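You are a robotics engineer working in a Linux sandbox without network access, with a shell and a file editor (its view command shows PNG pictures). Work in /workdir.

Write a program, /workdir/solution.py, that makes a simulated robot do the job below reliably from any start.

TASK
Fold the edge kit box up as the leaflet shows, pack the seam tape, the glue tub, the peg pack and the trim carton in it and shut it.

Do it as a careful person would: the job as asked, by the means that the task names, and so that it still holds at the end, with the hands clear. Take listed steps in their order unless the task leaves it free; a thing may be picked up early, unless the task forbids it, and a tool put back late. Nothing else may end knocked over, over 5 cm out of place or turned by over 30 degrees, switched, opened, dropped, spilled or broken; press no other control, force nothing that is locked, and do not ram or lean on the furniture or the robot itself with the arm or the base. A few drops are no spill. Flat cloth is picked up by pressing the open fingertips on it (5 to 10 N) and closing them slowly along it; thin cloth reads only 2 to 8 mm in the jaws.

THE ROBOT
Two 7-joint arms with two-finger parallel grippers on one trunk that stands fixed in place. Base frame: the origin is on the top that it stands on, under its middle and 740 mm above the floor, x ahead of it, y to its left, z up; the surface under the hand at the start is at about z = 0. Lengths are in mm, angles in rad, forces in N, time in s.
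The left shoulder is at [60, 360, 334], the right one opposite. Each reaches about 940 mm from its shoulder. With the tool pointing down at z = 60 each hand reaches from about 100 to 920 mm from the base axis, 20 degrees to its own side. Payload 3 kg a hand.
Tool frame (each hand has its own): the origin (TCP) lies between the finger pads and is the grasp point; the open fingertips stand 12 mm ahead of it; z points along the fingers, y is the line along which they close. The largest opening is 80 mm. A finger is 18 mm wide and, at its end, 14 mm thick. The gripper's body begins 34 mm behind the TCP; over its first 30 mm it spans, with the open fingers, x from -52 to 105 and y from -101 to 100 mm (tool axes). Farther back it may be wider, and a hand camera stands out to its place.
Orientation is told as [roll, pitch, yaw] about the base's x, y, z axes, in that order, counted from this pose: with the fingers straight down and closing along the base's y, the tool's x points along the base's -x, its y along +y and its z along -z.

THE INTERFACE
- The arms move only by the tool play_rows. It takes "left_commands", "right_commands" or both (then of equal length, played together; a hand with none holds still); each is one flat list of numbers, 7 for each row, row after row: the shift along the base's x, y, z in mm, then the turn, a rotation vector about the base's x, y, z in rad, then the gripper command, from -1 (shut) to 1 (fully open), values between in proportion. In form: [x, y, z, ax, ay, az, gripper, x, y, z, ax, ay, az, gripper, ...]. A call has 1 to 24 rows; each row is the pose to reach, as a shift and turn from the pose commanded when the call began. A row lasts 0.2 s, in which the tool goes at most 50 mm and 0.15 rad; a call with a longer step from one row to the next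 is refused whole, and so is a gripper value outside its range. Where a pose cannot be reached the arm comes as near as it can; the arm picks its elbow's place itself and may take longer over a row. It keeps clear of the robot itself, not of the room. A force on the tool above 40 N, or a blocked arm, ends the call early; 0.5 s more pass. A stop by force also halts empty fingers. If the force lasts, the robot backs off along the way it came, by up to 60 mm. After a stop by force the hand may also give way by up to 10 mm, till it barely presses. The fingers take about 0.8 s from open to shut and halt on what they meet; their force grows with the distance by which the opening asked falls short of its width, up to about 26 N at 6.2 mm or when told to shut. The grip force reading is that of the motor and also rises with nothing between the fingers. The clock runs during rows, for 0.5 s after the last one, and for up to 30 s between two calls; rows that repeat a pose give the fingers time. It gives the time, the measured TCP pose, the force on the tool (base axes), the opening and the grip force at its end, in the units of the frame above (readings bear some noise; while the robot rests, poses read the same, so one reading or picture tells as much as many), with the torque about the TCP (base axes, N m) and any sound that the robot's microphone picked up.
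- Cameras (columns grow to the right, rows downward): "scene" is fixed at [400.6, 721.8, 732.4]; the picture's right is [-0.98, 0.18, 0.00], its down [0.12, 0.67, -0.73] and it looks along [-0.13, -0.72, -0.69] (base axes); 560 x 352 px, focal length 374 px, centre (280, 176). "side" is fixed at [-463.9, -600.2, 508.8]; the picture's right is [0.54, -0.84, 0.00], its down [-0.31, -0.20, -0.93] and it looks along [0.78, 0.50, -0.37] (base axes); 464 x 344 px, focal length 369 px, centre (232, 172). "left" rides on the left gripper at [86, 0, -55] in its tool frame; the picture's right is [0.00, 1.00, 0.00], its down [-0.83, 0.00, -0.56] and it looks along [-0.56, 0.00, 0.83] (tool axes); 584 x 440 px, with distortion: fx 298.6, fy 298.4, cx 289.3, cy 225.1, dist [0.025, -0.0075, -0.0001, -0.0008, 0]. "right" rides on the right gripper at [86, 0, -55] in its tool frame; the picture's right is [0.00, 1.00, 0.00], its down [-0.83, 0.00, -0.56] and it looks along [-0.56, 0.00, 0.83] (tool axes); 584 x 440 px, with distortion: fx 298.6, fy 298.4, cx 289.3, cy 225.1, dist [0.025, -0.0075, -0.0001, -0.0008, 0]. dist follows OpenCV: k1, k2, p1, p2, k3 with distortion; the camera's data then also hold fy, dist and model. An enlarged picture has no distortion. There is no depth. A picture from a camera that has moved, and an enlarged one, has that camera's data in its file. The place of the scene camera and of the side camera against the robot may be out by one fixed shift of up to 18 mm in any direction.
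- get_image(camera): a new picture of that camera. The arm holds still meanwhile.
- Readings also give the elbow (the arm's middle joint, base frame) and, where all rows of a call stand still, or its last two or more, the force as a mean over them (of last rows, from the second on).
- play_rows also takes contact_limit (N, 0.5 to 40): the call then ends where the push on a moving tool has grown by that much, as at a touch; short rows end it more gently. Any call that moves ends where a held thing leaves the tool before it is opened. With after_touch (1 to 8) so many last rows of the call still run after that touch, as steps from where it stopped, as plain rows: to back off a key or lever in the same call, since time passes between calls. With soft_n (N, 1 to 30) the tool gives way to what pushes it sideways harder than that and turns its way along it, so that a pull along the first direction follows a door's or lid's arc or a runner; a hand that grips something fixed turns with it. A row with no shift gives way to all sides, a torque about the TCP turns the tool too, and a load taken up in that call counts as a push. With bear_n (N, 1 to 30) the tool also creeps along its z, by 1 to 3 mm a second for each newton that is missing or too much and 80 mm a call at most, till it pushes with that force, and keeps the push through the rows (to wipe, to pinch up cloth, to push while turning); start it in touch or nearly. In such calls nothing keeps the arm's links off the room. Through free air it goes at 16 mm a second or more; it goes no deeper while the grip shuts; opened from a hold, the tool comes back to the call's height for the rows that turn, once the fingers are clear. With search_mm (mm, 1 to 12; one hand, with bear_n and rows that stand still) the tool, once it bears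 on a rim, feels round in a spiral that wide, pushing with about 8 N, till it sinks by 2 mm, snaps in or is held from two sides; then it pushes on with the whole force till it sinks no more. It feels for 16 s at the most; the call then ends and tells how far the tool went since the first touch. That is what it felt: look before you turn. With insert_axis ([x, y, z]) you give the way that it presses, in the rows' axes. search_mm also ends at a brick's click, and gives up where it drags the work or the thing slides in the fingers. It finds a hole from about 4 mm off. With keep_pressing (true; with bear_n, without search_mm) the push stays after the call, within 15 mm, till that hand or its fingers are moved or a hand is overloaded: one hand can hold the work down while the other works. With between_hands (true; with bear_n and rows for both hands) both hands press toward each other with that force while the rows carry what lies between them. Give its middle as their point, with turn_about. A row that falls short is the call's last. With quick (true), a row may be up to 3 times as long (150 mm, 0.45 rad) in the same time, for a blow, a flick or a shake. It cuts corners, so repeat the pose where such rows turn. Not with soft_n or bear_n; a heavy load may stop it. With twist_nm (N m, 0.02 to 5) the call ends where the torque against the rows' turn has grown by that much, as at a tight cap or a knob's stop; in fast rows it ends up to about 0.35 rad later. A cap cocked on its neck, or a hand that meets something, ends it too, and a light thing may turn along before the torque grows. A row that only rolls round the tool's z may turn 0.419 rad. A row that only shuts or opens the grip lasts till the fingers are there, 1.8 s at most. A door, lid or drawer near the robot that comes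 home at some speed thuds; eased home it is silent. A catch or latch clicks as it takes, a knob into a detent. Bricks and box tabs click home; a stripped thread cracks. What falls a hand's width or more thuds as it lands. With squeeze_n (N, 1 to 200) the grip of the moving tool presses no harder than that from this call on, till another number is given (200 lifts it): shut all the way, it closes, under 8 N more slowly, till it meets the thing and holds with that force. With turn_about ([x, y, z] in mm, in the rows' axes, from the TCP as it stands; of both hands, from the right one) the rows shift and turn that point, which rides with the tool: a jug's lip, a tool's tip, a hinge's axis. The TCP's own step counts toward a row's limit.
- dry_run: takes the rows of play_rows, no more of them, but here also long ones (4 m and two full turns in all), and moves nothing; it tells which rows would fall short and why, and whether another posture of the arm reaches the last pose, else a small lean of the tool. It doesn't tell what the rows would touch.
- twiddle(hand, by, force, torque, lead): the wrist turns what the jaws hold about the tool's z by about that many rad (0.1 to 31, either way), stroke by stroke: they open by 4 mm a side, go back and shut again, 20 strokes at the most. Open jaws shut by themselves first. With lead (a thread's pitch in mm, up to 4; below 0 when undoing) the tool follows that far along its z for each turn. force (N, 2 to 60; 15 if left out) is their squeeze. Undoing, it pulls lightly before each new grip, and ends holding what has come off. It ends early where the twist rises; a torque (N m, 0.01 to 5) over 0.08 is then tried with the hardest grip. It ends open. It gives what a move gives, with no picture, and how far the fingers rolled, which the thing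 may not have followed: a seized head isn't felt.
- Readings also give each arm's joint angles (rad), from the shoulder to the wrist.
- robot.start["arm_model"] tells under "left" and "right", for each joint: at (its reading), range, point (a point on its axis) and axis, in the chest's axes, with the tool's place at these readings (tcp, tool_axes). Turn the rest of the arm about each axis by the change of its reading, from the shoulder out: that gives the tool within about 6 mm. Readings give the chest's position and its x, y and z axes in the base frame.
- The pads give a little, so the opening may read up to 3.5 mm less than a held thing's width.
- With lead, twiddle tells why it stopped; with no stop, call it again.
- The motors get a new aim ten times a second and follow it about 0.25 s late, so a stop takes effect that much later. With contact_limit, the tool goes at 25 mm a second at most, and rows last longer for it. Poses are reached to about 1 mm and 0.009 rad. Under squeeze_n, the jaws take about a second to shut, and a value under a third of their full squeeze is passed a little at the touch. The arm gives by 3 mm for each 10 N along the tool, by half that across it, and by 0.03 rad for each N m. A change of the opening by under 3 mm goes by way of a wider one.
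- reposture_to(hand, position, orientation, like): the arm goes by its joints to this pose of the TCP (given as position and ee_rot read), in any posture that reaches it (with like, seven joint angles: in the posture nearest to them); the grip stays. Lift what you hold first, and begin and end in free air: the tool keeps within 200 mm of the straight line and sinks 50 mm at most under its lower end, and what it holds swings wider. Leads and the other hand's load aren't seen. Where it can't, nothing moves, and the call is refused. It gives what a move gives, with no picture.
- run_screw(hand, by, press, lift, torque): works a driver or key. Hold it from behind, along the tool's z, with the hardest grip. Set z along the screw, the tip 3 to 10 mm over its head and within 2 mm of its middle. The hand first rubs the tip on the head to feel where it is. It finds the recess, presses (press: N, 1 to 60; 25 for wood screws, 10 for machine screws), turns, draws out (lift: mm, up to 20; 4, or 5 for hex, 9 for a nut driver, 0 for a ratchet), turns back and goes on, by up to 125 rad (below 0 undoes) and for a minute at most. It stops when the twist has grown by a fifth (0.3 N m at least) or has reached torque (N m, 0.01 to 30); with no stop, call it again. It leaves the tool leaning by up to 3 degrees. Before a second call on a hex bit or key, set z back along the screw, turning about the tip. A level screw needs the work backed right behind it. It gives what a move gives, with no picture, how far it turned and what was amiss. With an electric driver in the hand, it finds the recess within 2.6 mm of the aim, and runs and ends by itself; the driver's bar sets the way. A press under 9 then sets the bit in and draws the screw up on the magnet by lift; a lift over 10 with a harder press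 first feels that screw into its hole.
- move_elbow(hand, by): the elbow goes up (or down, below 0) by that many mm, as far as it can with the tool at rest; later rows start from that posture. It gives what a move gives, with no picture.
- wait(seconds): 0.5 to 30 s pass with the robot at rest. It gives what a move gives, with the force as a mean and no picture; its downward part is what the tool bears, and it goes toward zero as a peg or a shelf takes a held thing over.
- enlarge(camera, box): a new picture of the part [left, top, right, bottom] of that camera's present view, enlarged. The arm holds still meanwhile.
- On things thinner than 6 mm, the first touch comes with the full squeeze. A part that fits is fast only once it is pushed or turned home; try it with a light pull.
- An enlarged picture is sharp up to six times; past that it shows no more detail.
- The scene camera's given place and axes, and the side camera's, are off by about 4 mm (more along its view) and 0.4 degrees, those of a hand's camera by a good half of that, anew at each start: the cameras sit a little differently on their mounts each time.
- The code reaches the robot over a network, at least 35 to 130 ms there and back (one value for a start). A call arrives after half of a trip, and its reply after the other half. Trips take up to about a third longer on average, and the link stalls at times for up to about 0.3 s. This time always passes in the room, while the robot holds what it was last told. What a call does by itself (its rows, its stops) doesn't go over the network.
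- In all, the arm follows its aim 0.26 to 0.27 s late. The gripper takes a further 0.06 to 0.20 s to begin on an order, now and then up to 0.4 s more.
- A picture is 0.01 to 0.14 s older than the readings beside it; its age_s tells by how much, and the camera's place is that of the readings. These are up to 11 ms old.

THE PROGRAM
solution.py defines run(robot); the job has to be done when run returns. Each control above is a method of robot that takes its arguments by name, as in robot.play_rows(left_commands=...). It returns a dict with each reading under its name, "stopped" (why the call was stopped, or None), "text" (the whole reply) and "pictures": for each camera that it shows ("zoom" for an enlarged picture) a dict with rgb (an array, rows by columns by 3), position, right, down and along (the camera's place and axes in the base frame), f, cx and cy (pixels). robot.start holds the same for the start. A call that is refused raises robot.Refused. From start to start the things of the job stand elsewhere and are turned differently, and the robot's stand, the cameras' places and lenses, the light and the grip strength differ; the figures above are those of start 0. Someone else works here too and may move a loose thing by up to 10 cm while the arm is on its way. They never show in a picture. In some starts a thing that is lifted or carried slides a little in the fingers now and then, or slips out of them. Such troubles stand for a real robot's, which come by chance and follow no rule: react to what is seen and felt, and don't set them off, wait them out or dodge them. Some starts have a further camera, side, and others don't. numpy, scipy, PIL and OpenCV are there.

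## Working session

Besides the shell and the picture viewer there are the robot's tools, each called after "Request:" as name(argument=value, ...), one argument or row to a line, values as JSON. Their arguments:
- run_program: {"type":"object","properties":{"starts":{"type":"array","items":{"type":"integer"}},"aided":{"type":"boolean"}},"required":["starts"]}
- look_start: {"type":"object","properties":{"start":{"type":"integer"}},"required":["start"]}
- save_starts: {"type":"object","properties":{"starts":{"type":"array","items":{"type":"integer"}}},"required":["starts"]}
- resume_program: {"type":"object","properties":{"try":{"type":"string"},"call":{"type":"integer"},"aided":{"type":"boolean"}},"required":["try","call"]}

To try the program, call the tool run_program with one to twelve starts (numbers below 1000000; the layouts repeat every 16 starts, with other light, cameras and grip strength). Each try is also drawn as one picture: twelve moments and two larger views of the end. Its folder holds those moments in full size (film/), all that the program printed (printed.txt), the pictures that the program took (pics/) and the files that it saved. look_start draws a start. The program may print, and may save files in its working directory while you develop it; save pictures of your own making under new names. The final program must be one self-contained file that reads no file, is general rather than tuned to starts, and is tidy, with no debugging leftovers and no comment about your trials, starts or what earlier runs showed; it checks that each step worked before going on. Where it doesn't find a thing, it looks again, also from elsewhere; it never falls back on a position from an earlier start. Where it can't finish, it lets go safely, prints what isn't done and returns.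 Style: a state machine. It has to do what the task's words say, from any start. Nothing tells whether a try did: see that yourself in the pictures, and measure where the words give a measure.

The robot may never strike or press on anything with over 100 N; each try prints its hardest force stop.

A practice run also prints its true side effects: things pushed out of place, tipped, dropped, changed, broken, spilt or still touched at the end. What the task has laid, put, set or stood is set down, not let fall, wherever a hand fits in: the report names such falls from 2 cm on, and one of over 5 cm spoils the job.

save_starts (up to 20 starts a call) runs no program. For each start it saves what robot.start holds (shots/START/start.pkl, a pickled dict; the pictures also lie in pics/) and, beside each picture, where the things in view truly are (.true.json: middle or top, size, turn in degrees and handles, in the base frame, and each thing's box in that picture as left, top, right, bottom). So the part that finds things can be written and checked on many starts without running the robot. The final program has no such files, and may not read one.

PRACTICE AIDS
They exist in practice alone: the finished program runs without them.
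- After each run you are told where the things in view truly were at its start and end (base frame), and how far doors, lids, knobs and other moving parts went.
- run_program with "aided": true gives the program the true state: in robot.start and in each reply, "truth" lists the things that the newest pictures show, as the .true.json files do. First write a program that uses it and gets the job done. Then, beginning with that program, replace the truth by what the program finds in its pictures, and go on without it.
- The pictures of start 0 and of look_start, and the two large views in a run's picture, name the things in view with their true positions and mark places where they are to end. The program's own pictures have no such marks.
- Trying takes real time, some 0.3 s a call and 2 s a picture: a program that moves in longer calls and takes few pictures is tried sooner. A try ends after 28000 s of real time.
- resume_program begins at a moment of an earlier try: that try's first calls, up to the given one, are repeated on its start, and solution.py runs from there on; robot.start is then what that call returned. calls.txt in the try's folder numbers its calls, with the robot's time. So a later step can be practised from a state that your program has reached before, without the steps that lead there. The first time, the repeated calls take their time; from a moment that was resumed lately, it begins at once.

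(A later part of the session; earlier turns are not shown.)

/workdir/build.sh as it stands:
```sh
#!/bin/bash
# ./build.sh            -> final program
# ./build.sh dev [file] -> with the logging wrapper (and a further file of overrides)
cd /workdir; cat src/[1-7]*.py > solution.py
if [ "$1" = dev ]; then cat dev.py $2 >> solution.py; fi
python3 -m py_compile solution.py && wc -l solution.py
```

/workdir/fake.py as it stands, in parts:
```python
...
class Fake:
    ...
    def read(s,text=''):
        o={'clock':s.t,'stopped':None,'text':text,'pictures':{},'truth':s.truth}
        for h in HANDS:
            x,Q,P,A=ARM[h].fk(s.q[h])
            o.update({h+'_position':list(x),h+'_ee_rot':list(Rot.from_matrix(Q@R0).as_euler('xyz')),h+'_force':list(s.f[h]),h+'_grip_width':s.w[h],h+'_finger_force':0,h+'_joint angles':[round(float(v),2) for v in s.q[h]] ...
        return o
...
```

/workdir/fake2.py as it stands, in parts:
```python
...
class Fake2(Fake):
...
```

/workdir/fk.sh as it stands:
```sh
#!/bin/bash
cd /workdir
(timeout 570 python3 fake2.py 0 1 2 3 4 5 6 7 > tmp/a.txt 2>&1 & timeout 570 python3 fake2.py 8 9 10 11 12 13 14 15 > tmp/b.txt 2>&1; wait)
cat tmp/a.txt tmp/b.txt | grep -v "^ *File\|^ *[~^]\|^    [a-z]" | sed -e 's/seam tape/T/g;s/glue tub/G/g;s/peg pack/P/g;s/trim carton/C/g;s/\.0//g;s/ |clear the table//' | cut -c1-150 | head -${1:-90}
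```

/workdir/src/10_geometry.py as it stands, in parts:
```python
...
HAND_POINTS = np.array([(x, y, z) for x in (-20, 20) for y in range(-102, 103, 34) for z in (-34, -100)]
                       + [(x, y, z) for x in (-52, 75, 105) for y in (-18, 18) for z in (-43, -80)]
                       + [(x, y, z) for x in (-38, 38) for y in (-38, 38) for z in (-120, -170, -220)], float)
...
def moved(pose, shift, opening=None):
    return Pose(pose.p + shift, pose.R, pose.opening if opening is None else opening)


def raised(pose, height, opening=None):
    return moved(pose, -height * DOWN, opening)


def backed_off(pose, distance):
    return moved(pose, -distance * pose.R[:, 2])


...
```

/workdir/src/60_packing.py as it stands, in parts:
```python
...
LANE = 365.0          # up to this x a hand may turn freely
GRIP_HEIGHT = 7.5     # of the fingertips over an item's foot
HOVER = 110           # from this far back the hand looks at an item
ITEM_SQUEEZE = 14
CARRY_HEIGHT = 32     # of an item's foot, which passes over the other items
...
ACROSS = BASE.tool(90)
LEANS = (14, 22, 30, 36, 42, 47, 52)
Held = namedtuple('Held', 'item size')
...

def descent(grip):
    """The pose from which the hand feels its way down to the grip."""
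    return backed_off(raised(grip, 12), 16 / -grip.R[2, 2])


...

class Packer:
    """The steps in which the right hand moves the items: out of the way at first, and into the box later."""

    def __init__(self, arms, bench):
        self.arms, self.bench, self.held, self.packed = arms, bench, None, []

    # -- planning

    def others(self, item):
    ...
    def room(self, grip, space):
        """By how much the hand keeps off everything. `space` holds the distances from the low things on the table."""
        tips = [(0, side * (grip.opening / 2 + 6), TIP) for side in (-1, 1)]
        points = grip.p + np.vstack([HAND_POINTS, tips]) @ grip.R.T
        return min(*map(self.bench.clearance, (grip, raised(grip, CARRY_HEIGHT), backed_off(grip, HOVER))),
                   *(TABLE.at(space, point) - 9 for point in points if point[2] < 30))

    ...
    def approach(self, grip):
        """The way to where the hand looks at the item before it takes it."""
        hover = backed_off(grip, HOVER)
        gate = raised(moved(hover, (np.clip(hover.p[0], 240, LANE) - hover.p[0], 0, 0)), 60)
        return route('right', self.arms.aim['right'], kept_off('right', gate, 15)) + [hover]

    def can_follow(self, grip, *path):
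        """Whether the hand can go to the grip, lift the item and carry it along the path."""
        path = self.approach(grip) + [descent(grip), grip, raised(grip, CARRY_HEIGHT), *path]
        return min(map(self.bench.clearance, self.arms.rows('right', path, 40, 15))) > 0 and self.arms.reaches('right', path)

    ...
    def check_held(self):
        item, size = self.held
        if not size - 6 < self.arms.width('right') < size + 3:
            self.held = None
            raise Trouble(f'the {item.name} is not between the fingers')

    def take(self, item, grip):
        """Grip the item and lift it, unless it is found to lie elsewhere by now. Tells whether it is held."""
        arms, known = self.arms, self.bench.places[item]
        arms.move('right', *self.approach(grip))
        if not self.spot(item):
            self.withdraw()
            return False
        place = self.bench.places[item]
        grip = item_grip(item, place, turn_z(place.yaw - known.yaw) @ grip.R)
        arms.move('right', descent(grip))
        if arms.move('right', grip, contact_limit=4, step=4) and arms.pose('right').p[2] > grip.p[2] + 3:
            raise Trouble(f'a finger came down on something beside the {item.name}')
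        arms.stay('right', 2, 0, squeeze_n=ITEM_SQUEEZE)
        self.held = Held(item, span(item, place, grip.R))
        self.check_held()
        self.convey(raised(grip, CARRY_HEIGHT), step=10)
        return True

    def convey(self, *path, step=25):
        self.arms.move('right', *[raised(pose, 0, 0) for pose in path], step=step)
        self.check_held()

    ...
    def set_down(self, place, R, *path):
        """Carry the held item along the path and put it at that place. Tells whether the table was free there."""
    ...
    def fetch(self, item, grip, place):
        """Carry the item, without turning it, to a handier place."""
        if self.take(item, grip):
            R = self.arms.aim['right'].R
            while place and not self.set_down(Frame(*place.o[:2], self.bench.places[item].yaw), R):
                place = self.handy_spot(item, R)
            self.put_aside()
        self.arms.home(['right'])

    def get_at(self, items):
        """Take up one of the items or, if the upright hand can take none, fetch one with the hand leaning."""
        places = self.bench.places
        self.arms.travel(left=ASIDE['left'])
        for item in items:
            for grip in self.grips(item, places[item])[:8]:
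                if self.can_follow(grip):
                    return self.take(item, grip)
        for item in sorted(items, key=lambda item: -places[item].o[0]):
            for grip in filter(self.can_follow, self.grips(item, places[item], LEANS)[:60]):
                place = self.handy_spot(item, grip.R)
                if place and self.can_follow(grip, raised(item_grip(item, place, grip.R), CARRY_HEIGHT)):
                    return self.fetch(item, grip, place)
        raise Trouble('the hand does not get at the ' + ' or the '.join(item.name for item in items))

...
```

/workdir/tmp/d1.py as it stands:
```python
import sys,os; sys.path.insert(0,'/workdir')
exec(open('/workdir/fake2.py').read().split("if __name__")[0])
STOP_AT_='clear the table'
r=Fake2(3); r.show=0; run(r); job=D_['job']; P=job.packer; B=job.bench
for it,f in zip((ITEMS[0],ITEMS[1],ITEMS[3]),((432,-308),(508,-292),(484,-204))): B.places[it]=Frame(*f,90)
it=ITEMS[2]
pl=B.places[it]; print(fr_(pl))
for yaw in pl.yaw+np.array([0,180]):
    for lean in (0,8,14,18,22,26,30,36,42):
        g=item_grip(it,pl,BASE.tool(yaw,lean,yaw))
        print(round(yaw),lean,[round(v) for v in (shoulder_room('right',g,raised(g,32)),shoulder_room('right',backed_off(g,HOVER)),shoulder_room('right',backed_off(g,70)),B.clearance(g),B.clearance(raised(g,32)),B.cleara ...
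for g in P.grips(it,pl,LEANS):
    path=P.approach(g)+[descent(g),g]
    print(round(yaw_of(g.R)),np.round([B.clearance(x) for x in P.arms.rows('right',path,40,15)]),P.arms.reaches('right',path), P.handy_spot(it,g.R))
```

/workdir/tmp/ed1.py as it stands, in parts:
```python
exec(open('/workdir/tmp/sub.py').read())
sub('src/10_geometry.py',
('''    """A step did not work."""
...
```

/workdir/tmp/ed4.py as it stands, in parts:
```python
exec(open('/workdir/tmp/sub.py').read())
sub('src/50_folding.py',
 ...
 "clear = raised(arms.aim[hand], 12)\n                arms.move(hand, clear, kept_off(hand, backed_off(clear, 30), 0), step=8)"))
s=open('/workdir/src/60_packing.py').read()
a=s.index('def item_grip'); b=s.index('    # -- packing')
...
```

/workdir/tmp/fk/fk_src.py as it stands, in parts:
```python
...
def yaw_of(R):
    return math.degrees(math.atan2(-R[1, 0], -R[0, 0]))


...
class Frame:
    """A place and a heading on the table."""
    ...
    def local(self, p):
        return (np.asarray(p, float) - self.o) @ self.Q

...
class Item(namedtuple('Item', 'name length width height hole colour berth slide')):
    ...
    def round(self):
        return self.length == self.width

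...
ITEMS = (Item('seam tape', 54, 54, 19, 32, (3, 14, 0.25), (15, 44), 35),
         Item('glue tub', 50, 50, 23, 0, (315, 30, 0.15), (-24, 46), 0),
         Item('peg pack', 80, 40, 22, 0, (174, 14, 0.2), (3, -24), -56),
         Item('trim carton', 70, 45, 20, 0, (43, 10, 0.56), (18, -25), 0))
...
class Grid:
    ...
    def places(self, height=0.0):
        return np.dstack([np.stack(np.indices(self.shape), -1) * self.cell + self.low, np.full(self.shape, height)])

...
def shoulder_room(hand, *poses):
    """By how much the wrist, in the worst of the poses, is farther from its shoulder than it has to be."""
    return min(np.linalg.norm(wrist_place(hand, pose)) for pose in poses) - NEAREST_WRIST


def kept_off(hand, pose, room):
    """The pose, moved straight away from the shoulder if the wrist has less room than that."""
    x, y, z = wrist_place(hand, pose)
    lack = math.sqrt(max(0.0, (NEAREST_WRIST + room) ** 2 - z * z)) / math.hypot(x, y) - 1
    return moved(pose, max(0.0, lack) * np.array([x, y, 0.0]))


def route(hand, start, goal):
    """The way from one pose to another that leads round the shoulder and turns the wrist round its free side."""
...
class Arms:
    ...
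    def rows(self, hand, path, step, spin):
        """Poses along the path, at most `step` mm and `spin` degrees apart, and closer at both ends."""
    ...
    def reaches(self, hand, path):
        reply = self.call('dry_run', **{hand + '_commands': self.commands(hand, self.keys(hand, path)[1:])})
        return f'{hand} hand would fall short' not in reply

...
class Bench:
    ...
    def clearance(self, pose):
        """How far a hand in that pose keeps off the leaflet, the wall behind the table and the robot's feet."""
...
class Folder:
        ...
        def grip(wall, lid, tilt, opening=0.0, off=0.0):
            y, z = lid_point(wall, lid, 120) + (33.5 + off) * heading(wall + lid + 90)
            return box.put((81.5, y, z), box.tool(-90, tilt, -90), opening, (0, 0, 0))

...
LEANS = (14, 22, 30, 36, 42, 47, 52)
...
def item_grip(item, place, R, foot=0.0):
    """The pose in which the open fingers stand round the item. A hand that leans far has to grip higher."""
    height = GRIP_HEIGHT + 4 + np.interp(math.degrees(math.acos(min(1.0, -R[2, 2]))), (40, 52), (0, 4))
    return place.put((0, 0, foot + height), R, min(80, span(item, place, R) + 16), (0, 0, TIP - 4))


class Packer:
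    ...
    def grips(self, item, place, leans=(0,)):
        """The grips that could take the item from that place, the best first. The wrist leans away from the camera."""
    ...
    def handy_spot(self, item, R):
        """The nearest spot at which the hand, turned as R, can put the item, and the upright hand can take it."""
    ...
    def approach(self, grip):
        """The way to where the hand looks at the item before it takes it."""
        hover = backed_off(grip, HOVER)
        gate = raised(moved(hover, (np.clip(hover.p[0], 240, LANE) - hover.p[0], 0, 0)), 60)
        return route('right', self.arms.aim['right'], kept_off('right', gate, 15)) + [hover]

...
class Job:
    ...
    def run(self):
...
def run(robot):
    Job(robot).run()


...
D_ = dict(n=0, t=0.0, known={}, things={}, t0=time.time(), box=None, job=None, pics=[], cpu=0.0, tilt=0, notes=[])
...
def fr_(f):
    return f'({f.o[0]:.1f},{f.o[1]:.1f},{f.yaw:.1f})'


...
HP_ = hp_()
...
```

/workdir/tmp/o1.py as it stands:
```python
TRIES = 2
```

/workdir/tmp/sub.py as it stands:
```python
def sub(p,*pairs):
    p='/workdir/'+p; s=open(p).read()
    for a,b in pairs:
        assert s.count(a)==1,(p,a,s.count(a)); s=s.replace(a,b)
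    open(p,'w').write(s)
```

```bash
cd /workdir; cat src/20_vision*
```

```text
# ---------------------------------------------------------------- vision

TABLE_BALANCE = np.array([0.74, 1.0, 1.13], np.float32)   # red, green and blue of the table in neutral light
TABLE_COLOUR = (202, 10, 0.17)                            # hue, its spread and the least saturation
CARD_COLOUR = (38, 16, 0.24)


def sample(image, uv, outside=0.0):
    """Bilinear look-up at the pixel places uv, an array of rows by columns by 2."""
    uv = (uv - 0.5).astype(np.float32)
    return cv2.remap(image, uv[..., 0], uv[..., 1], cv2.INTER_LINEAR, borderValue=(outside,) * 3)


class View:
    """A hand camera's picture. `seat` is that camera's mounting error: a shift in mm, then a turn in degrees."""

    def __init__(self, picture, seat):
        self.seat = seat
        self.origin = np.array(picture['position'], float)
        self.axes = Rotation.from_matrix([picture[k] for k in ('right', 'down', 'along')]).as_matrix()
        self.focal = np.array([picture['f'], picture.get('fy', picture['f'])])
        self.centre = np.array([picture['cx'], picture['cy']])
        self.dist = picture.get('dist', np.zeros(5))
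        rgb = cv2.GaussianBlur(picture['rgb'].astype(np.float32), (0, 0), 0.7)
        self.hsv = cv2.cvtColor(rgb / 255, cv2.COLOR_RGB2HSV)
        bluish = rgb[self.coloured(203, 35, 0.08) > 0] + 1
        if len(bluish) > 10000:
            rgb *= TABLE_BALANCE / np.median(bluish / bluish[:, 1:2], 0)
            self.hsv = cv2.cvtColor(rgb / 255, cv2.COLOR_RGB2HSV)
        self.warmth = rgb[..., 0] - rgb[..., 2]
        self.tint = self.warmth / (rgb.sum(2) + 30)
        self.table, self.card = self.coloured(*TABLE_COLOUR), self.coloured(*CARD_COLOUR)

    def coloured(self, hue, spread, saturation):
        near = np.abs(wrap(self.hsv[..., 0] - hue)) < spread
        return (near & (self.hsv[..., 1] > saturation) & (self.hsv[..., 2] > 0.07)).astype(np.float32)

    def evidence(self, item):
        """1 where the picture has the item's colour, -1 where it has that of something else, otherwise 0."""
        own = self.coloured(*item.colour)
        others = [self.table] + [self.coloured(*other.colour) for other in ITEMS if other != item]
        if abs(item.colour[0] - CARD_COLOUR[0]) > CARD_COLOUR[1]:
            others.append(self.card)
        return np.where(own > 0, own, -np.max(others, 0))

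    def project(self, points):
        q = ((points - self.origin) @ self.axes.T - self.seat[:3]) @ turn(self.seat[3:], 1.0)
        x, y = (np.clip(q[..., k] / np.maximum(q[..., 2], 1.0), -1.6, 1.6) for k in (0, 1))
        k1, k2, p1, p2, k3 = self.dist
        r2 = x * x + y * y
        gain = 1 + r2 * (k1 + r2 * (k2 + r2 * k3))
        bent = (x * gain + 2 * p1 * x * y + p2 * (r2 + 2 * x * x), y * gain + p1 * (r2 + 2 * y * y) + 2 * p2 * x * y)
        return np.stack(bent, -1) * self.focal + self.centre

    def silhouette(self, bodies, zoom=1):
        """The mask of convex bodies, each given by its corners."""
        mask = np.zeros(np.multiply(self.table.shape, zoom), np.uint8)
        pixels = np.int32((self.project(np.vstack(bodies)) * zoom - 0.5) * 16)
        for corners in np.split(pixels, np.cumsum([len(body) for body in bodies])[:-1]):
            cv2.fillConvexPoly(mask, cv2.convexHull(corners), 1, shift=4)
        return mask

    def edges(self, box, folds, reach):
        """Seek the card's edge against the table within `reach` pixels of the box's expected outline.

        Gives the rim samples at which it is found, the normals there and the places found, and all rim samples
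        at which it should show.
        """
        points, ways = rims(box, folds)
        uv = self.project(points)
        along = self.project(points + ways) - uv
        normal = along[:, ::-1] * (1, -1) / (np.linalg.norm(along, axis=1, keepdims=True) + 1e-9)
        mask = self.silhouette(plates(box, folds), zoom=4)
        steps = np.array([-4, -2, -0.5, 0.5, 2, 4])
        covered = sample(mask, 4 * (uv[:, None] + steps[:, None] * normal[:, None]), 1) > 0
        ahead = ~covered[:, 3:].any(1) & covered[:, :3].all(1)
        behind = ~covered[:, :3].any(1) & covered[:, 3:].all(1)
        normal[behind] *= -1
        index = np.flatnonzero(ahead | behind)
        if not len(index):
            return index, normal[index], uv[index], index
        uv, normal = uv[index], normal[index]
        steps = np.arange(-reach - 3, reach + 3.1, 0.5)
        line = uv[:, None] + steps[:, None] * normal[:, None]
        warmth, tint = sample(self.warmth, line), sample(self.tint, line)
        table, card = sample(self.table, line), sample(self.card, line)
        drop = (warmth[:, 4:-8] - warmth[:, 8:-4]) * (card[:, :-12] > 0.5) * (tint[:, 12:] < -0.02)
        best, row = drop.argmax(1), np.arange(len(index))
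        window = warmth[row[:, None], best[:, None] + np.arange(2, 11)]
        share = (window - window[:, -1:]) / np.maximum(window[:, :1] - window[:, -1:], 1e-3)
        offset = steps[best + 2] + 0.5 * np.clip(share, 0, 1).sum(1) - 0.25
        found = drop[row, best] > 8
        in_sight = (table + card)[:, [2 * reach, 2 * reach + 12]].min(1) > 0.5
        return index[found], normal[found], (uv + offset[:, None] * normal)[found], index[found | in_sight]


class Grid:
    """A level grid onto which pictures are laid, and in which outlines are sought."""

    def __init__(self, low, high, cell):
        self.low, self.cell = np.array(low, float), cell
        self.shape = tuple(np.round((high - self.low) / cell).astype(int) + 1)

    def places(self, height=0.0):
        return np.dstack([np.stack(np.indices(self.shape), -1) * self.cell + self.low, np.full(self.shape, height)])

    def layers(self, views, pick, height=0.0):
        places = self.places(height)
        return np.array([sample(pick(view), view.project(places)) for view in views])

    def at(self, layer, point):
        return layer[tuple(np.clip(np.round((point[:2] - self.low) / self.cell), 0, np.subtract(self.shape, 1)).astype(int))]

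    def draw(self, *outlines):
        mask = np.zeros(self.shape, np.uint8)
        for outline in outlines:
            cells = (np.asarray(outline)[:, :2] - self.low) / self.cell
            cv2.fillConvexPoly(mask, cv2.convexHull(np.int32(np.round(cells[:, ::-1] * 16))), 1, shift=4)
        return mask

    def distances(self, mask):
        return cv2.distanceTransform(1 - mask, cv2.DIST_L2, 5) * self.cell

    def grow(self, mask, margin):
        return np.uint8(self.distances(mask) <= margin)

    def match(self, evidence, outlines, yaws, band, hole=0.0, flank=(0.0, 0.0)):
        """The score and place at which the outlines cover the most evidence and the band round them the least.

        A round hole in the middle and the strip that a shift by `flank` sweeps count for neither.
        """
        outlines = [np.asarray(outline)[:, :2] for outline in outlines]
        half = np.linalg.norm(np.vstack(outlines), axis=1).max() + band + np.linalg.norm(flank)
        half = np.full(2, math.ceil(half / self.cell) * self.cell)
        stamp, best = Grid(-half, half, self.cell), (-np.inf, None)
        for yaw in yaws:
            turned = [outline @ turn_z(yaw)[:2, :2].T for outline in outlines]
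            top = stamp.draw(*turned) & (np.linalg.norm(stamp.places(), axis=2) >= hole / 2)
            whole = stamp.draw(*(np.vstack([outline, outline + flank]) for outline in turned))
            ring = stamp.grow(whole, band) - whole
            score = cv2.filter2D(evidence, -1, np.float32(top / top.sum() - ring / ring.sum()),
                                 borderType=cv2.BORDER_CONSTANT)
            if score.max() > best[0]:
                peak = np.unravel_index(score.argmax(), score.shape)
                best = (float(score.max()), Frame(*(self.low + np.multiply(peak, self.cell)), yaw))
        return best


TABLE = Grid((-120, -860), (720, 660), 4.0)
Fit = namedtuple('Fit', 'box folds matched share')


def search_item(views, item):
    """How well the item shows anywhere on the table, and its rough place."""
    layers = TABLE.layers(views, lambda view: view.evidence(item), item.height)
    evidence = layers.sum(0) / (np.abs(layers).sum(0) + 0.3)
    return TABLE.match(evidence, [item.outline()], [0] if item.round else range(-90, 90, 10), 12, item.hole)


def fit_item(view, item, near, foot=0.0, reach=45.0):
    """How well the item shows about the given place, standing at the height `foot`, and its exact place."""
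    grid = Grid(near.o[:2] - reach - 55, near.o[:2] + reach + 55, 1.0)
    evidence = grid.layers([view], lambda view: view.evidence(item), foot + item.height)[0]
    evidence += 0.3 * (1 - np.abs(evidence))
    flank = (view.origin - near.o)[:2] * item.height / (view.origin[2] - foot)
    score, place = grid.match(evidence, [item.outline()], [0] if item.round else range(-90, 90, 6), 6, item.hole, flank)
    if not item.round:
        score, place = grid.match(evidence, [item.outline()], place.yaw + np.arange(-4, 5), 6, item.hole, flank)
    return score, place


def bare_table(views, box, folds):
    """The mask of the table that is seen bare or lies under the box."""
    seen = np.uint8(TABLE.layers(views, lambda view: view.table).max(0) > 0.5)
    return seen | TABLE.grow(TABLE.draw(*plates(box, folds)), 12)


def search_leaflet(bare):
    """The place of the leaflet, a tall tent that stands on the table and faces the robot."""
    return TABLE.match(1 - 2 * np.float32(bare), [LEAFLET], range(-24, 25, 3), 30)[1]


def search_box(views, folds):
    """The rough place at which the box's footprint best covers the card that is seen."""
    evidence = np.clip(TABLE.layers(views, lambda view: view.card - 2 * view.table).sum(0), -1, 1)
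    return TABLE.match(evidence, plates(BASE, folds), range(-90, 91, 5), 24)[1]


def align_box(views, box, folds, free=()):
    """Move the box and its free folds, in ever smaller steps, till it covers the most card: cover, place, folds."""
    evidence = [view.card - view.table for view in views]

    def cover(x):
        bodies = plates(Frame(*x[:3]), {**folds, **dict(zip(free, x[3:]))})
        return sum(cv2.sumElems(layer * view.silhouette(bodies))[0] for view, layer in zip(views, evidence))

    x = np.array([*box.o[:2], box.yaw] + [folds.get(name, 0.0) for name in free])
    best = cover(x)
    for size in (12, 12, 6, 6, 3):
        for step in np.diag([size, size, size / 3] + [size / 2] * len(free)):
            for signed in (step, -step):
                for _ in range(5):
                    score = cover(x + signed)
                    if score < best + 10:
                        break
                    x, best = x + signed, score
    return best, Frame(*x[:3]), {**folds, **dict(zip(free, x[3:]))}


def fit_box(views, box, folds, free=(), seats=(), reaches=(10, 6, 4, 3, 3)):
    """Fit the box's place, the free fold angles and the given camera seats to the card's outline."""
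    def unpack(x):
        for k, seat in enumerate(seats):
            seat[:] = x[3 + len(free) + 6 * k:][:6]
        return Frame(*x[:3]), {**folds, **dict(zip(free, x[3:]))}

    def misses(x, seen):
        points = rims(*unpack(x))[0]
        return np.concatenate([((view.project(points[index]) - uv) * normal).sum(1)
                               for view, (index, normal, uv, _) in zip(views, seen)])

    prior = np.array([*box.o[:2], box.yaw] + [folds.get(name, 0.0) for name in free] + [0.0] * 6 * len(seats))
    spread = np.array([30, 30, 10] + [3] * len(free) + [1.5, 1.5, 3, 0.15, 0.15, 0.15] * len(seats))
    x = prior.copy()
    for reach in reaches:
        seen = [view.edges(*unpack(x), reach) for view in views]
        miss = misses(x, seen)
        slope = np.stack([(misses(x + step, seen) - miss) / 0.05 for step in 0.05 * np.eye(len(x))], 1)
        change = np.zeros(len(x))
        for scale in np.geomspace(reach, reach / 4, 5):
            weighted = slope.T / (1 + ((miss + slope @ change) / scale) ** 2)
            change = -np.linalg.solve(weighted @ slope + np.diag(spread ** -2.0),
                                      weighted @ miss + (x - prior) / spread ** 2)
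        x += change
    matched = int((np.abs(misses(x, seen)) < 1.5).sum())
    return Fit(*unpack(x), matched, matched / max(1, sum(len(s[3]) for s in seen)))
```

```bash
cd /workdir; sed -i 's/r=Fake2(3); r.show=0/r=Fake2(3); r.wall=712; r.show=0/' tmp/d1.py; python3 tmp/d1.py
```

```text
(88.0,-177.0,-46.0)
-46 0 [-93, -105, -103, 15, 15, 37, 24]
-46 8 [-108, -129, -123, 13, 13, 11, 15]
-46 14 [-115, -139, -132, 11, 12, -6, 1]
-46 18 [-118, -142, -135, 8, 9, -14, -7]
-46 22 [-118, -142, -134, 4, 4, -19, -13]
-46 26 [-117, -137, -130, -1, -1, -21, -18]
-46 30 [-113, -129, -124, -5, -5, -19, -20]
-46 36 [-105, -113, -109, -13, -10, -21, -20]
-46 42 [-94, -91, -91, -21, -14, -21, -20]
134 0 [-93, -105, -103, 15, 15, 37, 23]
134 8 [-73, -74, -75, 17, 17, 56, 25]
134 14 [-56, -47, -52, 19, 19, 59, 28]
134 18 [-44, -29, -36, 21, 21, 48, 33]
134 22 [-31, -11, -19, 23, 23, 27, 38]
134 26 [-18, 8, -2, 24, 24, 7, 24]
134 30 [-5, 27, 16, 23, 23, -11, 7]
134 36 [15, 55, 41, 6, 6, -18, -15]
134 42 [35, 83, 67, -9, -9, -21, -19]
```

```bash
cd /workdir; cat > tmp/e.py <<'E'
exec(open('/workdir/tmp/sub.py').read())
sub('src/60_packing.py',
("HOVER = 110           # from this far back the hand looks at an item\n",""),
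("LEANS = (14, 22, 30, 36, 42, 47, 52)","LEANS = (14, 22, 26, 30, 36, 42, 47, 52)"),
("def descent(grip):",'''def hover(grip):
    """The pose from which the hand looks at an item."""
    return raised(backed_off(grip, 65), 45)


def descent(grip):'''),
("""        hover = backed_off(grip, HOVER)
        gate = raised(moved(hover, (np.clip(hover.p[0], 240, LANE) - hover.p[0], 0, 0)), 60)
        return route('right', self.arms.aim['right'], kept_off('right', gate, 15)) + [hover]""",
"""        x = hover(grip).p[0]
        gate = moved(hover(grip), (np.clip(x, 240, LANE) - x, 0, 60))
        return route('right', self.arms.aim['right'], kept_off('right', gate, 15)) + [hover(grip)]"""),
)
s=open('src/60_packing.py').read().replace('backed_off(grip, HOVER)','hover(grip)'); open('src/60_packing.py','w').write(s)
sub('src/10_geometry.py',
("""                       + [(x, y, z) for x in (-52, 75, 105) for y in (-18, 18) for z in (-43, -80)]""",
"""                       + [(x, y, z) for x in (-31, 31) for y in (-55, 0, 55) for z in (-44, -100)]
                       + [(x, y, z) for x in (-52, 75, 105) for y in (-18, 18) for z in (-43, -80)]"""))
E
python3 tmp/e.py; grep -n HOVER src/*; STOP="fold up the left side" bash fk.sh 90
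```

```text
## layout 0
   t 211 T(472,-292,90) G(476,-356,90) P(552,-340,90) C(392,-348,90)
## layout 1
   t 124 T(360,-608,0) G(252,-728,0) P(400,-500,-45) C(255,-629,-80)
   leaflet 1 right @ take:10<fetch:2
   leaflet 1 right @ convey:1<take:15
   leaflet 12 right @ convey:1<set_down:4
## layout 2
   t 192 T(508,-352,90) G(560,-288,90) P(404,-344,90) C(476,-276,90)
   mast-arm -6 right.bulge @ convey:1<set_down:4
   mast-arm -4 right.fore @ lower:3<set_down:5
   mast-arm -4 right.fore @ release:1<set_down:9
   mast-arm 0 right.fore @ set_down:11<fetch:4
## layout 3
   WARN the hand does not get at the P
Could not clear the table: the hand does not get at the P.
   WARN the hand does not get at the P
Could not clear the table: the hand does not get at the P.
   WARN the hand does not get at the P
Could not clear the table: the hand does not get at the P.
   WARN the hand does not get at the P
Could not clear the table: the hand does not get at the P.
Not done: clear the table, fold up the left side, fold up the right side, turn in the right front ear, turn in the left front ear, roll and lock the f
   t 204 T(464,-256,90) G(496,-172,90) P(88,-177,-46) C(544,-244,90)
## layout 4
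   t 209 T(500,-76,90) G(464,-256,90) P(540,-240,90) C(496,-152,90)
   reach -1  @ take:9<fetch:2
## layout 5
   t 188 T(500,-164,90) G(588,-172,90) P(472,-244,90) C(548,-244,90)
## layout 6
   t 134 T(252,-604,0) G(450,-432,0) P(252,-708,9) C(340,-496,34)
## layout 7
   t 127 T(464,-256,90) G(552,-256,90) P(496,-176,90) C(572,-184,90)
## layout 8
   t 240 T(440,-304,90) G(480,-216,90) P(520,-292,90) C(496,-144,90)
   mast-arm -7 right.bulge @ take:10<fetch:2
   mast-arm -2 right.bulge @ convey:1<take:15
## layout 9
   t 180 T(440,-304,90) G(480,-216,90) P(520,-292,90) C(596,-292,90)
   feet -1 right[30, 0] @ take:9<fetch:2
   feet 3 right[30, 0] @ convey:1<take:15
## layout 10
   t 213 T(484,-212,90) G(432,-308,90) P(508,-292,90) C(496,-136,90)
   feet 2 right[0, 0] @ take:10<fetch:2
## layout 11
   t 152 T(372,-356,90) G(456,-268,90) P(452,-344,90) C(528,-344,90)
## layout 12
   t 186 T(440,-304,90) G(568,-220,90) P(488,-204,90) C(520,-292,90)
## layout 13
   t 159 T(357,-331,0) G(456,-268,90) P(440,-344,90) C(516,-344,90)
   reach -1  @ take:9<fetch:2
## layout 14
   t 183 T(500,-164,90) G(588,-172,90) P(472,-244,90) C(548,-244,90)
## layout 15
   t 178 T(468,-356,90) G(372,-360,90) P(456,-276,90) C(548,-344,90)
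```

```bash
cd /workdir; sed -i 's/backed_off(g,HOVER)/hover(g)/g' tmp/d1.py; python3 tmp/d1.py | tail -14; cat > tmp/d2.py <<'E'
import sys,os; sys.path.insert(0,'/workdir')
exec(open('/workdir/fake2.py').read().split("if __name__")[0])
STOP_AT_='clear the table'
r=Fake2(1); r.wall=712; r.show=0; run(r); job=D_['job']; P=job.packer; B=job.bench
it=ITEMS[2]
pl=B.places[it]; print(fr_(pl), fr_(B.leaflet))
for g in P.grips(it,pl,LEANS)[:5]:
    pts=HP_@g.R.T+g.p; x,y,z=B.leaflet.local(pts).T
    d=np.maximum(np.maximum(np.abs(y)-210,(np.abs(x)-96*(1-z/265))*0.94),z-265); print(round(yaw_of(g.R)),np.degrees(np.arccos(-g.R[2,2])),B.clearance(g),d.min(),HP_[d.argmin()])
E
python3 tmp/d2.py
```

```text
-46 26 [-117, -141, -130, -1, -1, -17, -18]
-46 30 [-113, -137, -124, -5, -5, -20, -20]
-46 36 [-105, -126, -109, -13, -10, -20, -20]
-46 42 [-94, -111, -91, -21, -14, -19, -20]
134 0 [-93, -105, -103, 15, 15, 37, 23]
134 8 [-73, -78, -75, 17, 17, 50, 25]
134 14 [-56, -56, -52, 19, 19, 55, 28]
134 18 [-44, -41, -36, 21, 21, 58, 33]
134 22 [-31, -25, -19, 23, 23, 43, 38]
134 26 [-18, -9, -2, 24, 24, 26, 24]
134 30 [-5, 7, 16, 23, 23, 10, 7]
134 36 [15, 31, 41, 6, 6, -12, -15]
134 42 [35, 54, 67, -9, -9, -20, -19]
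134 [152. 139. 123. 112.  98.  81.  67.  47.  17.  19.  28.  16.  18.  20.  22.  23.] True <__main__.Frame object at 0x7fa47a253dd0>
(412.0,-487.0,-45.0) (570.0,-217.0,-1.0)
-45 14.0 1.882408166914189 0.8954208592046768 [ -6.7 102.  -34. ]
-45 21.999999999999996 1.4174794807809548 -1.207659701713026 [  6.7 102.  -34. ]
```

```bash
cd /workdir; cat >> tmp/d1.py <<'E'
    pl2=P.handy_spot(it,g.R); print(fr_(pl2))
    path=P.approach(g)+[descent(g),g,raised(g,32),raised(item_grip(it,pl2,g.R),32)]
    print(np.round([B.clearance(x) for x in P.arms.rows('right',path,40,15)]),P.arms.reaches('right',path))
E
sed -i 's/((432,-308),(508,-292),(484,-204))/((464,-256),(496,-172),(544,-244))/' tmp/d1.py; python3 tmp/d1.py | tail -3
```

```text
134 [152. 139. 123. 112.  98.  81.  67.  47.  17.  19.  28.  16.  18.  20.  22.  23.] True <__main__.Frame object at 0x7f5206d97dd0>
(264.0,-124.0,-46.0)
[152. 139. 123. 112.  98.  81.  67.  47.  17.  19.  23.  23.  28.  52.  57.  63.  74.  82.  87.  90.  94.  95.] False
```

```bash
cd /workdir; cat > tmp/e.py <<'E'
exec(open('/workdir/tmp/sub.py').read())
sub('src/60_packing.py',
("""            R = self.arms.aim['right'].R
            while place and not self.set_down(Frame(*place.o[:2], self.bench.places[item].yaw), R):
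                place = self.handy_spot(item, R)
""","""            while self.held and place:
                start, place = self.arms.aim['right'], Frame(*place.o[:2], self.bench.places[item].yaw)
                if not self.set_down(place, start.R, *haul(item, start, place)):
                    place = self.handy_spot(item, start.R)
"""),
("self.can_follow(grip, raised(item_grip(item, place, grip.R), CARRY_HEIGHT)):","self.can_follow(grip, *haul(item, raised(grip, CARRY_HEIGHT), place)):"),
("class Packer:",'''def haul(item, start, place):
    """The way on which the held item is carried, without being turned, to over that place."""
    return route('right', start, raised(item_grip(item, place, start.R), CARRY_HEIGHT, 0))


class Packer:'''))
E
python3 tmp/e.py;  STOP="fold up the left side" timeout 500 python3 fake2.py 3 2 8 | cut -c1-150
```

```text
## layout 3
   WARN the hand does not get at the peg pack
Could not clear the table: the hand does not get at the peg pack.
   WARN the hand does not get at the peg pack
Could not clear the table: the hand does not get at the peg pack.
   WARN the hand does not get at the peg pack
Could not clear the table: the hand does not get at the peg pack.
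   WARN the hand does not get at the peg pack
Could not clear the table: the hand does not get at the peg pack.
Not done: clear the table, fold up the left side, fold up the right side, turn in the right front ear, turn in the left front ear, roll and lock the f
   t 205 seam tape(464.0,-256.0,90.0) glue tub(496.0,-172.0,90.0) peg pack(88.0,-177.0,-46.0) trim carton(544.0,-244.0,90.0)
## layout 2
   t 192 seam tape(508.0,-352.0,90.0) glue tub(560.0,-288.0,90.0) peg pack(404.0,-344.0,90.0) trim carton(476.0,-276.0,90.0)
   mast-arm -6 right.bulge @ convey:1<set_down:4 |clear the table
   mast-arm -4 right.fore @ lower:3<set_down:5 |clear the table
   mast-arm -4 right.fore @ release:1<set_down:9 |clear the table
   mast-arm 0 right.fore @ set_down:11<fetch:5 |clear the table
## layout 8
   t 241 seam tape(440.0,-304.0,90.0) glue tub(480.0,-216.0,90.0) peg pack(520.0,-292.0,90.0) trim carton(496.0,-144.0,90.0)
   mast-arm -7 right.bulge @ take:10<fetch:2 |clear the table
   mast-arm -2 right.bulge @ convey:1<take:15 |clear the table
```

```bash
cd /workdir; cat >> tmp/d1.py <<'E'
    path=P.approach(g)+[descent(g),g,raised(g,32),*haul(it,raised(g,32),pl2)]
    for k in range(len(path)): print(k,np.round(path[k].p),round(yaw_of(path[k].R)),round(shoulder_room('right',path[k])),P.arms.reaches('right',path[:k+1]))
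E
python3 tmp/d1.py | tail -19; grep -n "def track" -A25 armsim.py
```

```text
134 [152. 139. 123. 112.  98.  81.  67.  47.  17.  19.  28.  16.  18.  20.  22.  23.] True <__main__.Frame object at 0x7f23dc78bdd0>
(264.0,-124.0,-46.0)
[152. 139. 123. 112.  98.  81.  67.  47.  17.  19.  23.  23.  28.  52.  57.  63.  74.  82.  87.  90.  94.  95.] False
0 [ 298. -167.  247.] 97 41 True
1 [ 287. -164.  233.] 104 30 True
2 [ 275. -160.  220.] 111 22 True
3 [ 263. -157.  206.] 118 17 True
4 [ 252. -154.  193.] 126 15 True
5 [ 240. -151.  180.] 134 17 True
6 [  63. -151.  120.] 134 7 True
7 [  79. -167.   46.] 134 4 True
8 [  85. -174.   18.] 134 7 True
9 [  85. -174.   50.] 134 -5 False
10 [ 115. -165.   50.] 134 0 False
11 [ 144. -156.   50.] 134 7 False
12 [ 173. -148.   50.] 134 18 False
13 [ 203. -139.   50.] 134 31 False
14 [ 232. -130.   50.] 134 47 False
15 [ 261. -121.   50.] 134 64 False
4:def track(h,q,p,R,W=np.ones(7),lam=1e-4,sub=1):
5-    A_=ARM[h]; lo=A_.rng[:,0]; hi=A_.rng[:,1]; q=q.copy()
6-    for k in range(30):
7-        x,Q,P,A=A_.fk(q); e=np.r_[(p-x)/1000,0.3*Rot.from_matrix(R@Q.T).as_rotvec()]
8-        if np.linalg.norm(e)<1e-4: break
9-        J=np.vstack([np.cross(A,x-P).T/1000,0.3*A.T]); w=W.copy()
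10-        for _ in range(3):
11-            dq=w*(J.T@np.linalg.solve((J*w)@J.T+lam*np.eye(6),e)); bad=((q+dq<lo)|(q+dq>hi))&(w>0)
12-            if not bad.any(): break
13-            w[bad]=0
14-        dq*=min(1,0.1/np.abs(dq).max()); q=np.clip(q+dq,lo,hi)
15-    return q,np.linalg.norm(e)*1000
16-def capsules(h,q):
17-    x,R,P,A=ARM[h].fk(q); S=P[1]; E=P[3]; u=A[2]*np.sign(A[2]@(E-S))
18-    Wc=P[5]+A[5]*((P[4]-P[5])@A[5]); f=A[4]*np.sign(A[4]@(Wc-E)); sd=A[5]*SIDE[h]; z=R[:,2]
19-    F=x-207*z
20-    return {'up':(S,S+230*u,62),'elbow':(E-55*A[3],E+55*A[3],60),'fore':(Wc-320*f,Wc-210*f,60),'bulge':(Wc-200*f+70*sd,Wc+85*sd,42),
21-     'l6':(Wc-20*sd,Wc+60*sd,52),'l67':(Wc,F,48),'l7':(F-50*z,x-125*z,45),'hand':(x-67*z-70*R[:,1],x-67*z+70*R[:,1],31),'cam':(x-62*z+90*R[:,0],x-76*z,15)}
22-SIDE={'left':-1,'right':1}
23-def segd(a,b,c,d):
24-    t=np.linspace(0,1,9)[:,None]; p=a+(b-a)*t; v=d-c; s=np.clip((p-c)@v/(v@v),0,1)[:,None]
25-    return np.linalg.norm(p-c-s*v,axis=1).min()
26-def gap(ql,qr,skip=('hand','cam')):
27-    L=capsules('left',ql); R=capsules('right',qr)
28-    return min((segd(*a[:2],*b[:2])-a[2]-b[2],n,m) for n,a in L.items() for m,b in R.items() if not(n in skip and m in skip))
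```

```bash
cd /workdir; cat > tmp/e.py <<'E'
exec(open('/workdir/tmp/sub.py').read())
sub('src/60_packing.py',
("def haul(item, start, place):",'''def lifted(grip):
    return kept_off('right', raised(grip, CARRY_HEIGHT), 5)


def haul(item, start, place):'''),
("[descent(grip), grip, raised(grip, CARRY_HEIGHT), *path]","[descent(grip), grip, lifted(grip), *path]"),
("""        self.check_held()
        self.convey(raised(grip, CARRY_HEIGHT), step=10)""","""        self.check_held()
        self.convey(lifted(grip), step=10)"""),
("*haul(item, raised(grip, CARRY_HEIGHT), place)","*haul(item, lifted(grip), place)"),
)
E
python3 tmp/e.py;  STOP="fold up the left side" bash fk.sh 90 | grep -v "^   t"; ./build.sh dev tmp/o1.py
```

```text
## layout 0
## layout 1
   leaflet 1 right @ take:10<fetch:2
   leaflet 1 right @ convey:1<take:15
## layout 2
   mast-arm -7 right.bulge @ convey:1<set_down:4
   mast-arm -4 right.fore @ lower:3<set_down:5
   mast-arm -4 right.fore @ release:1<set_down:9
   mast-arm 0 right.fore @ set_down:11<fetch:5
## layout 3
   feet -3 right[-45, 0] @ take:9<fetch:2
## layout 4
## layout 5
## layout 6
## layout 7
## layout 8
   mast-arm -7 right.bulge @ take:10<fetch:2
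   mast-arm -2 right.bulge @ convey:1<take:15
## layout 9
   feet -1 right[30, 0] @ take:9<fetch:2
   feet 3 right[30, 0] @ convey:1<take:15
## layout 10
   feet 2 right[0, 0] @ take:10<fetch:2
## layout 11
## layout 12
## layout 13
   reach -1  @ take:9<fetch:2
## layout 14
## layout 15
1838 solution.py
```

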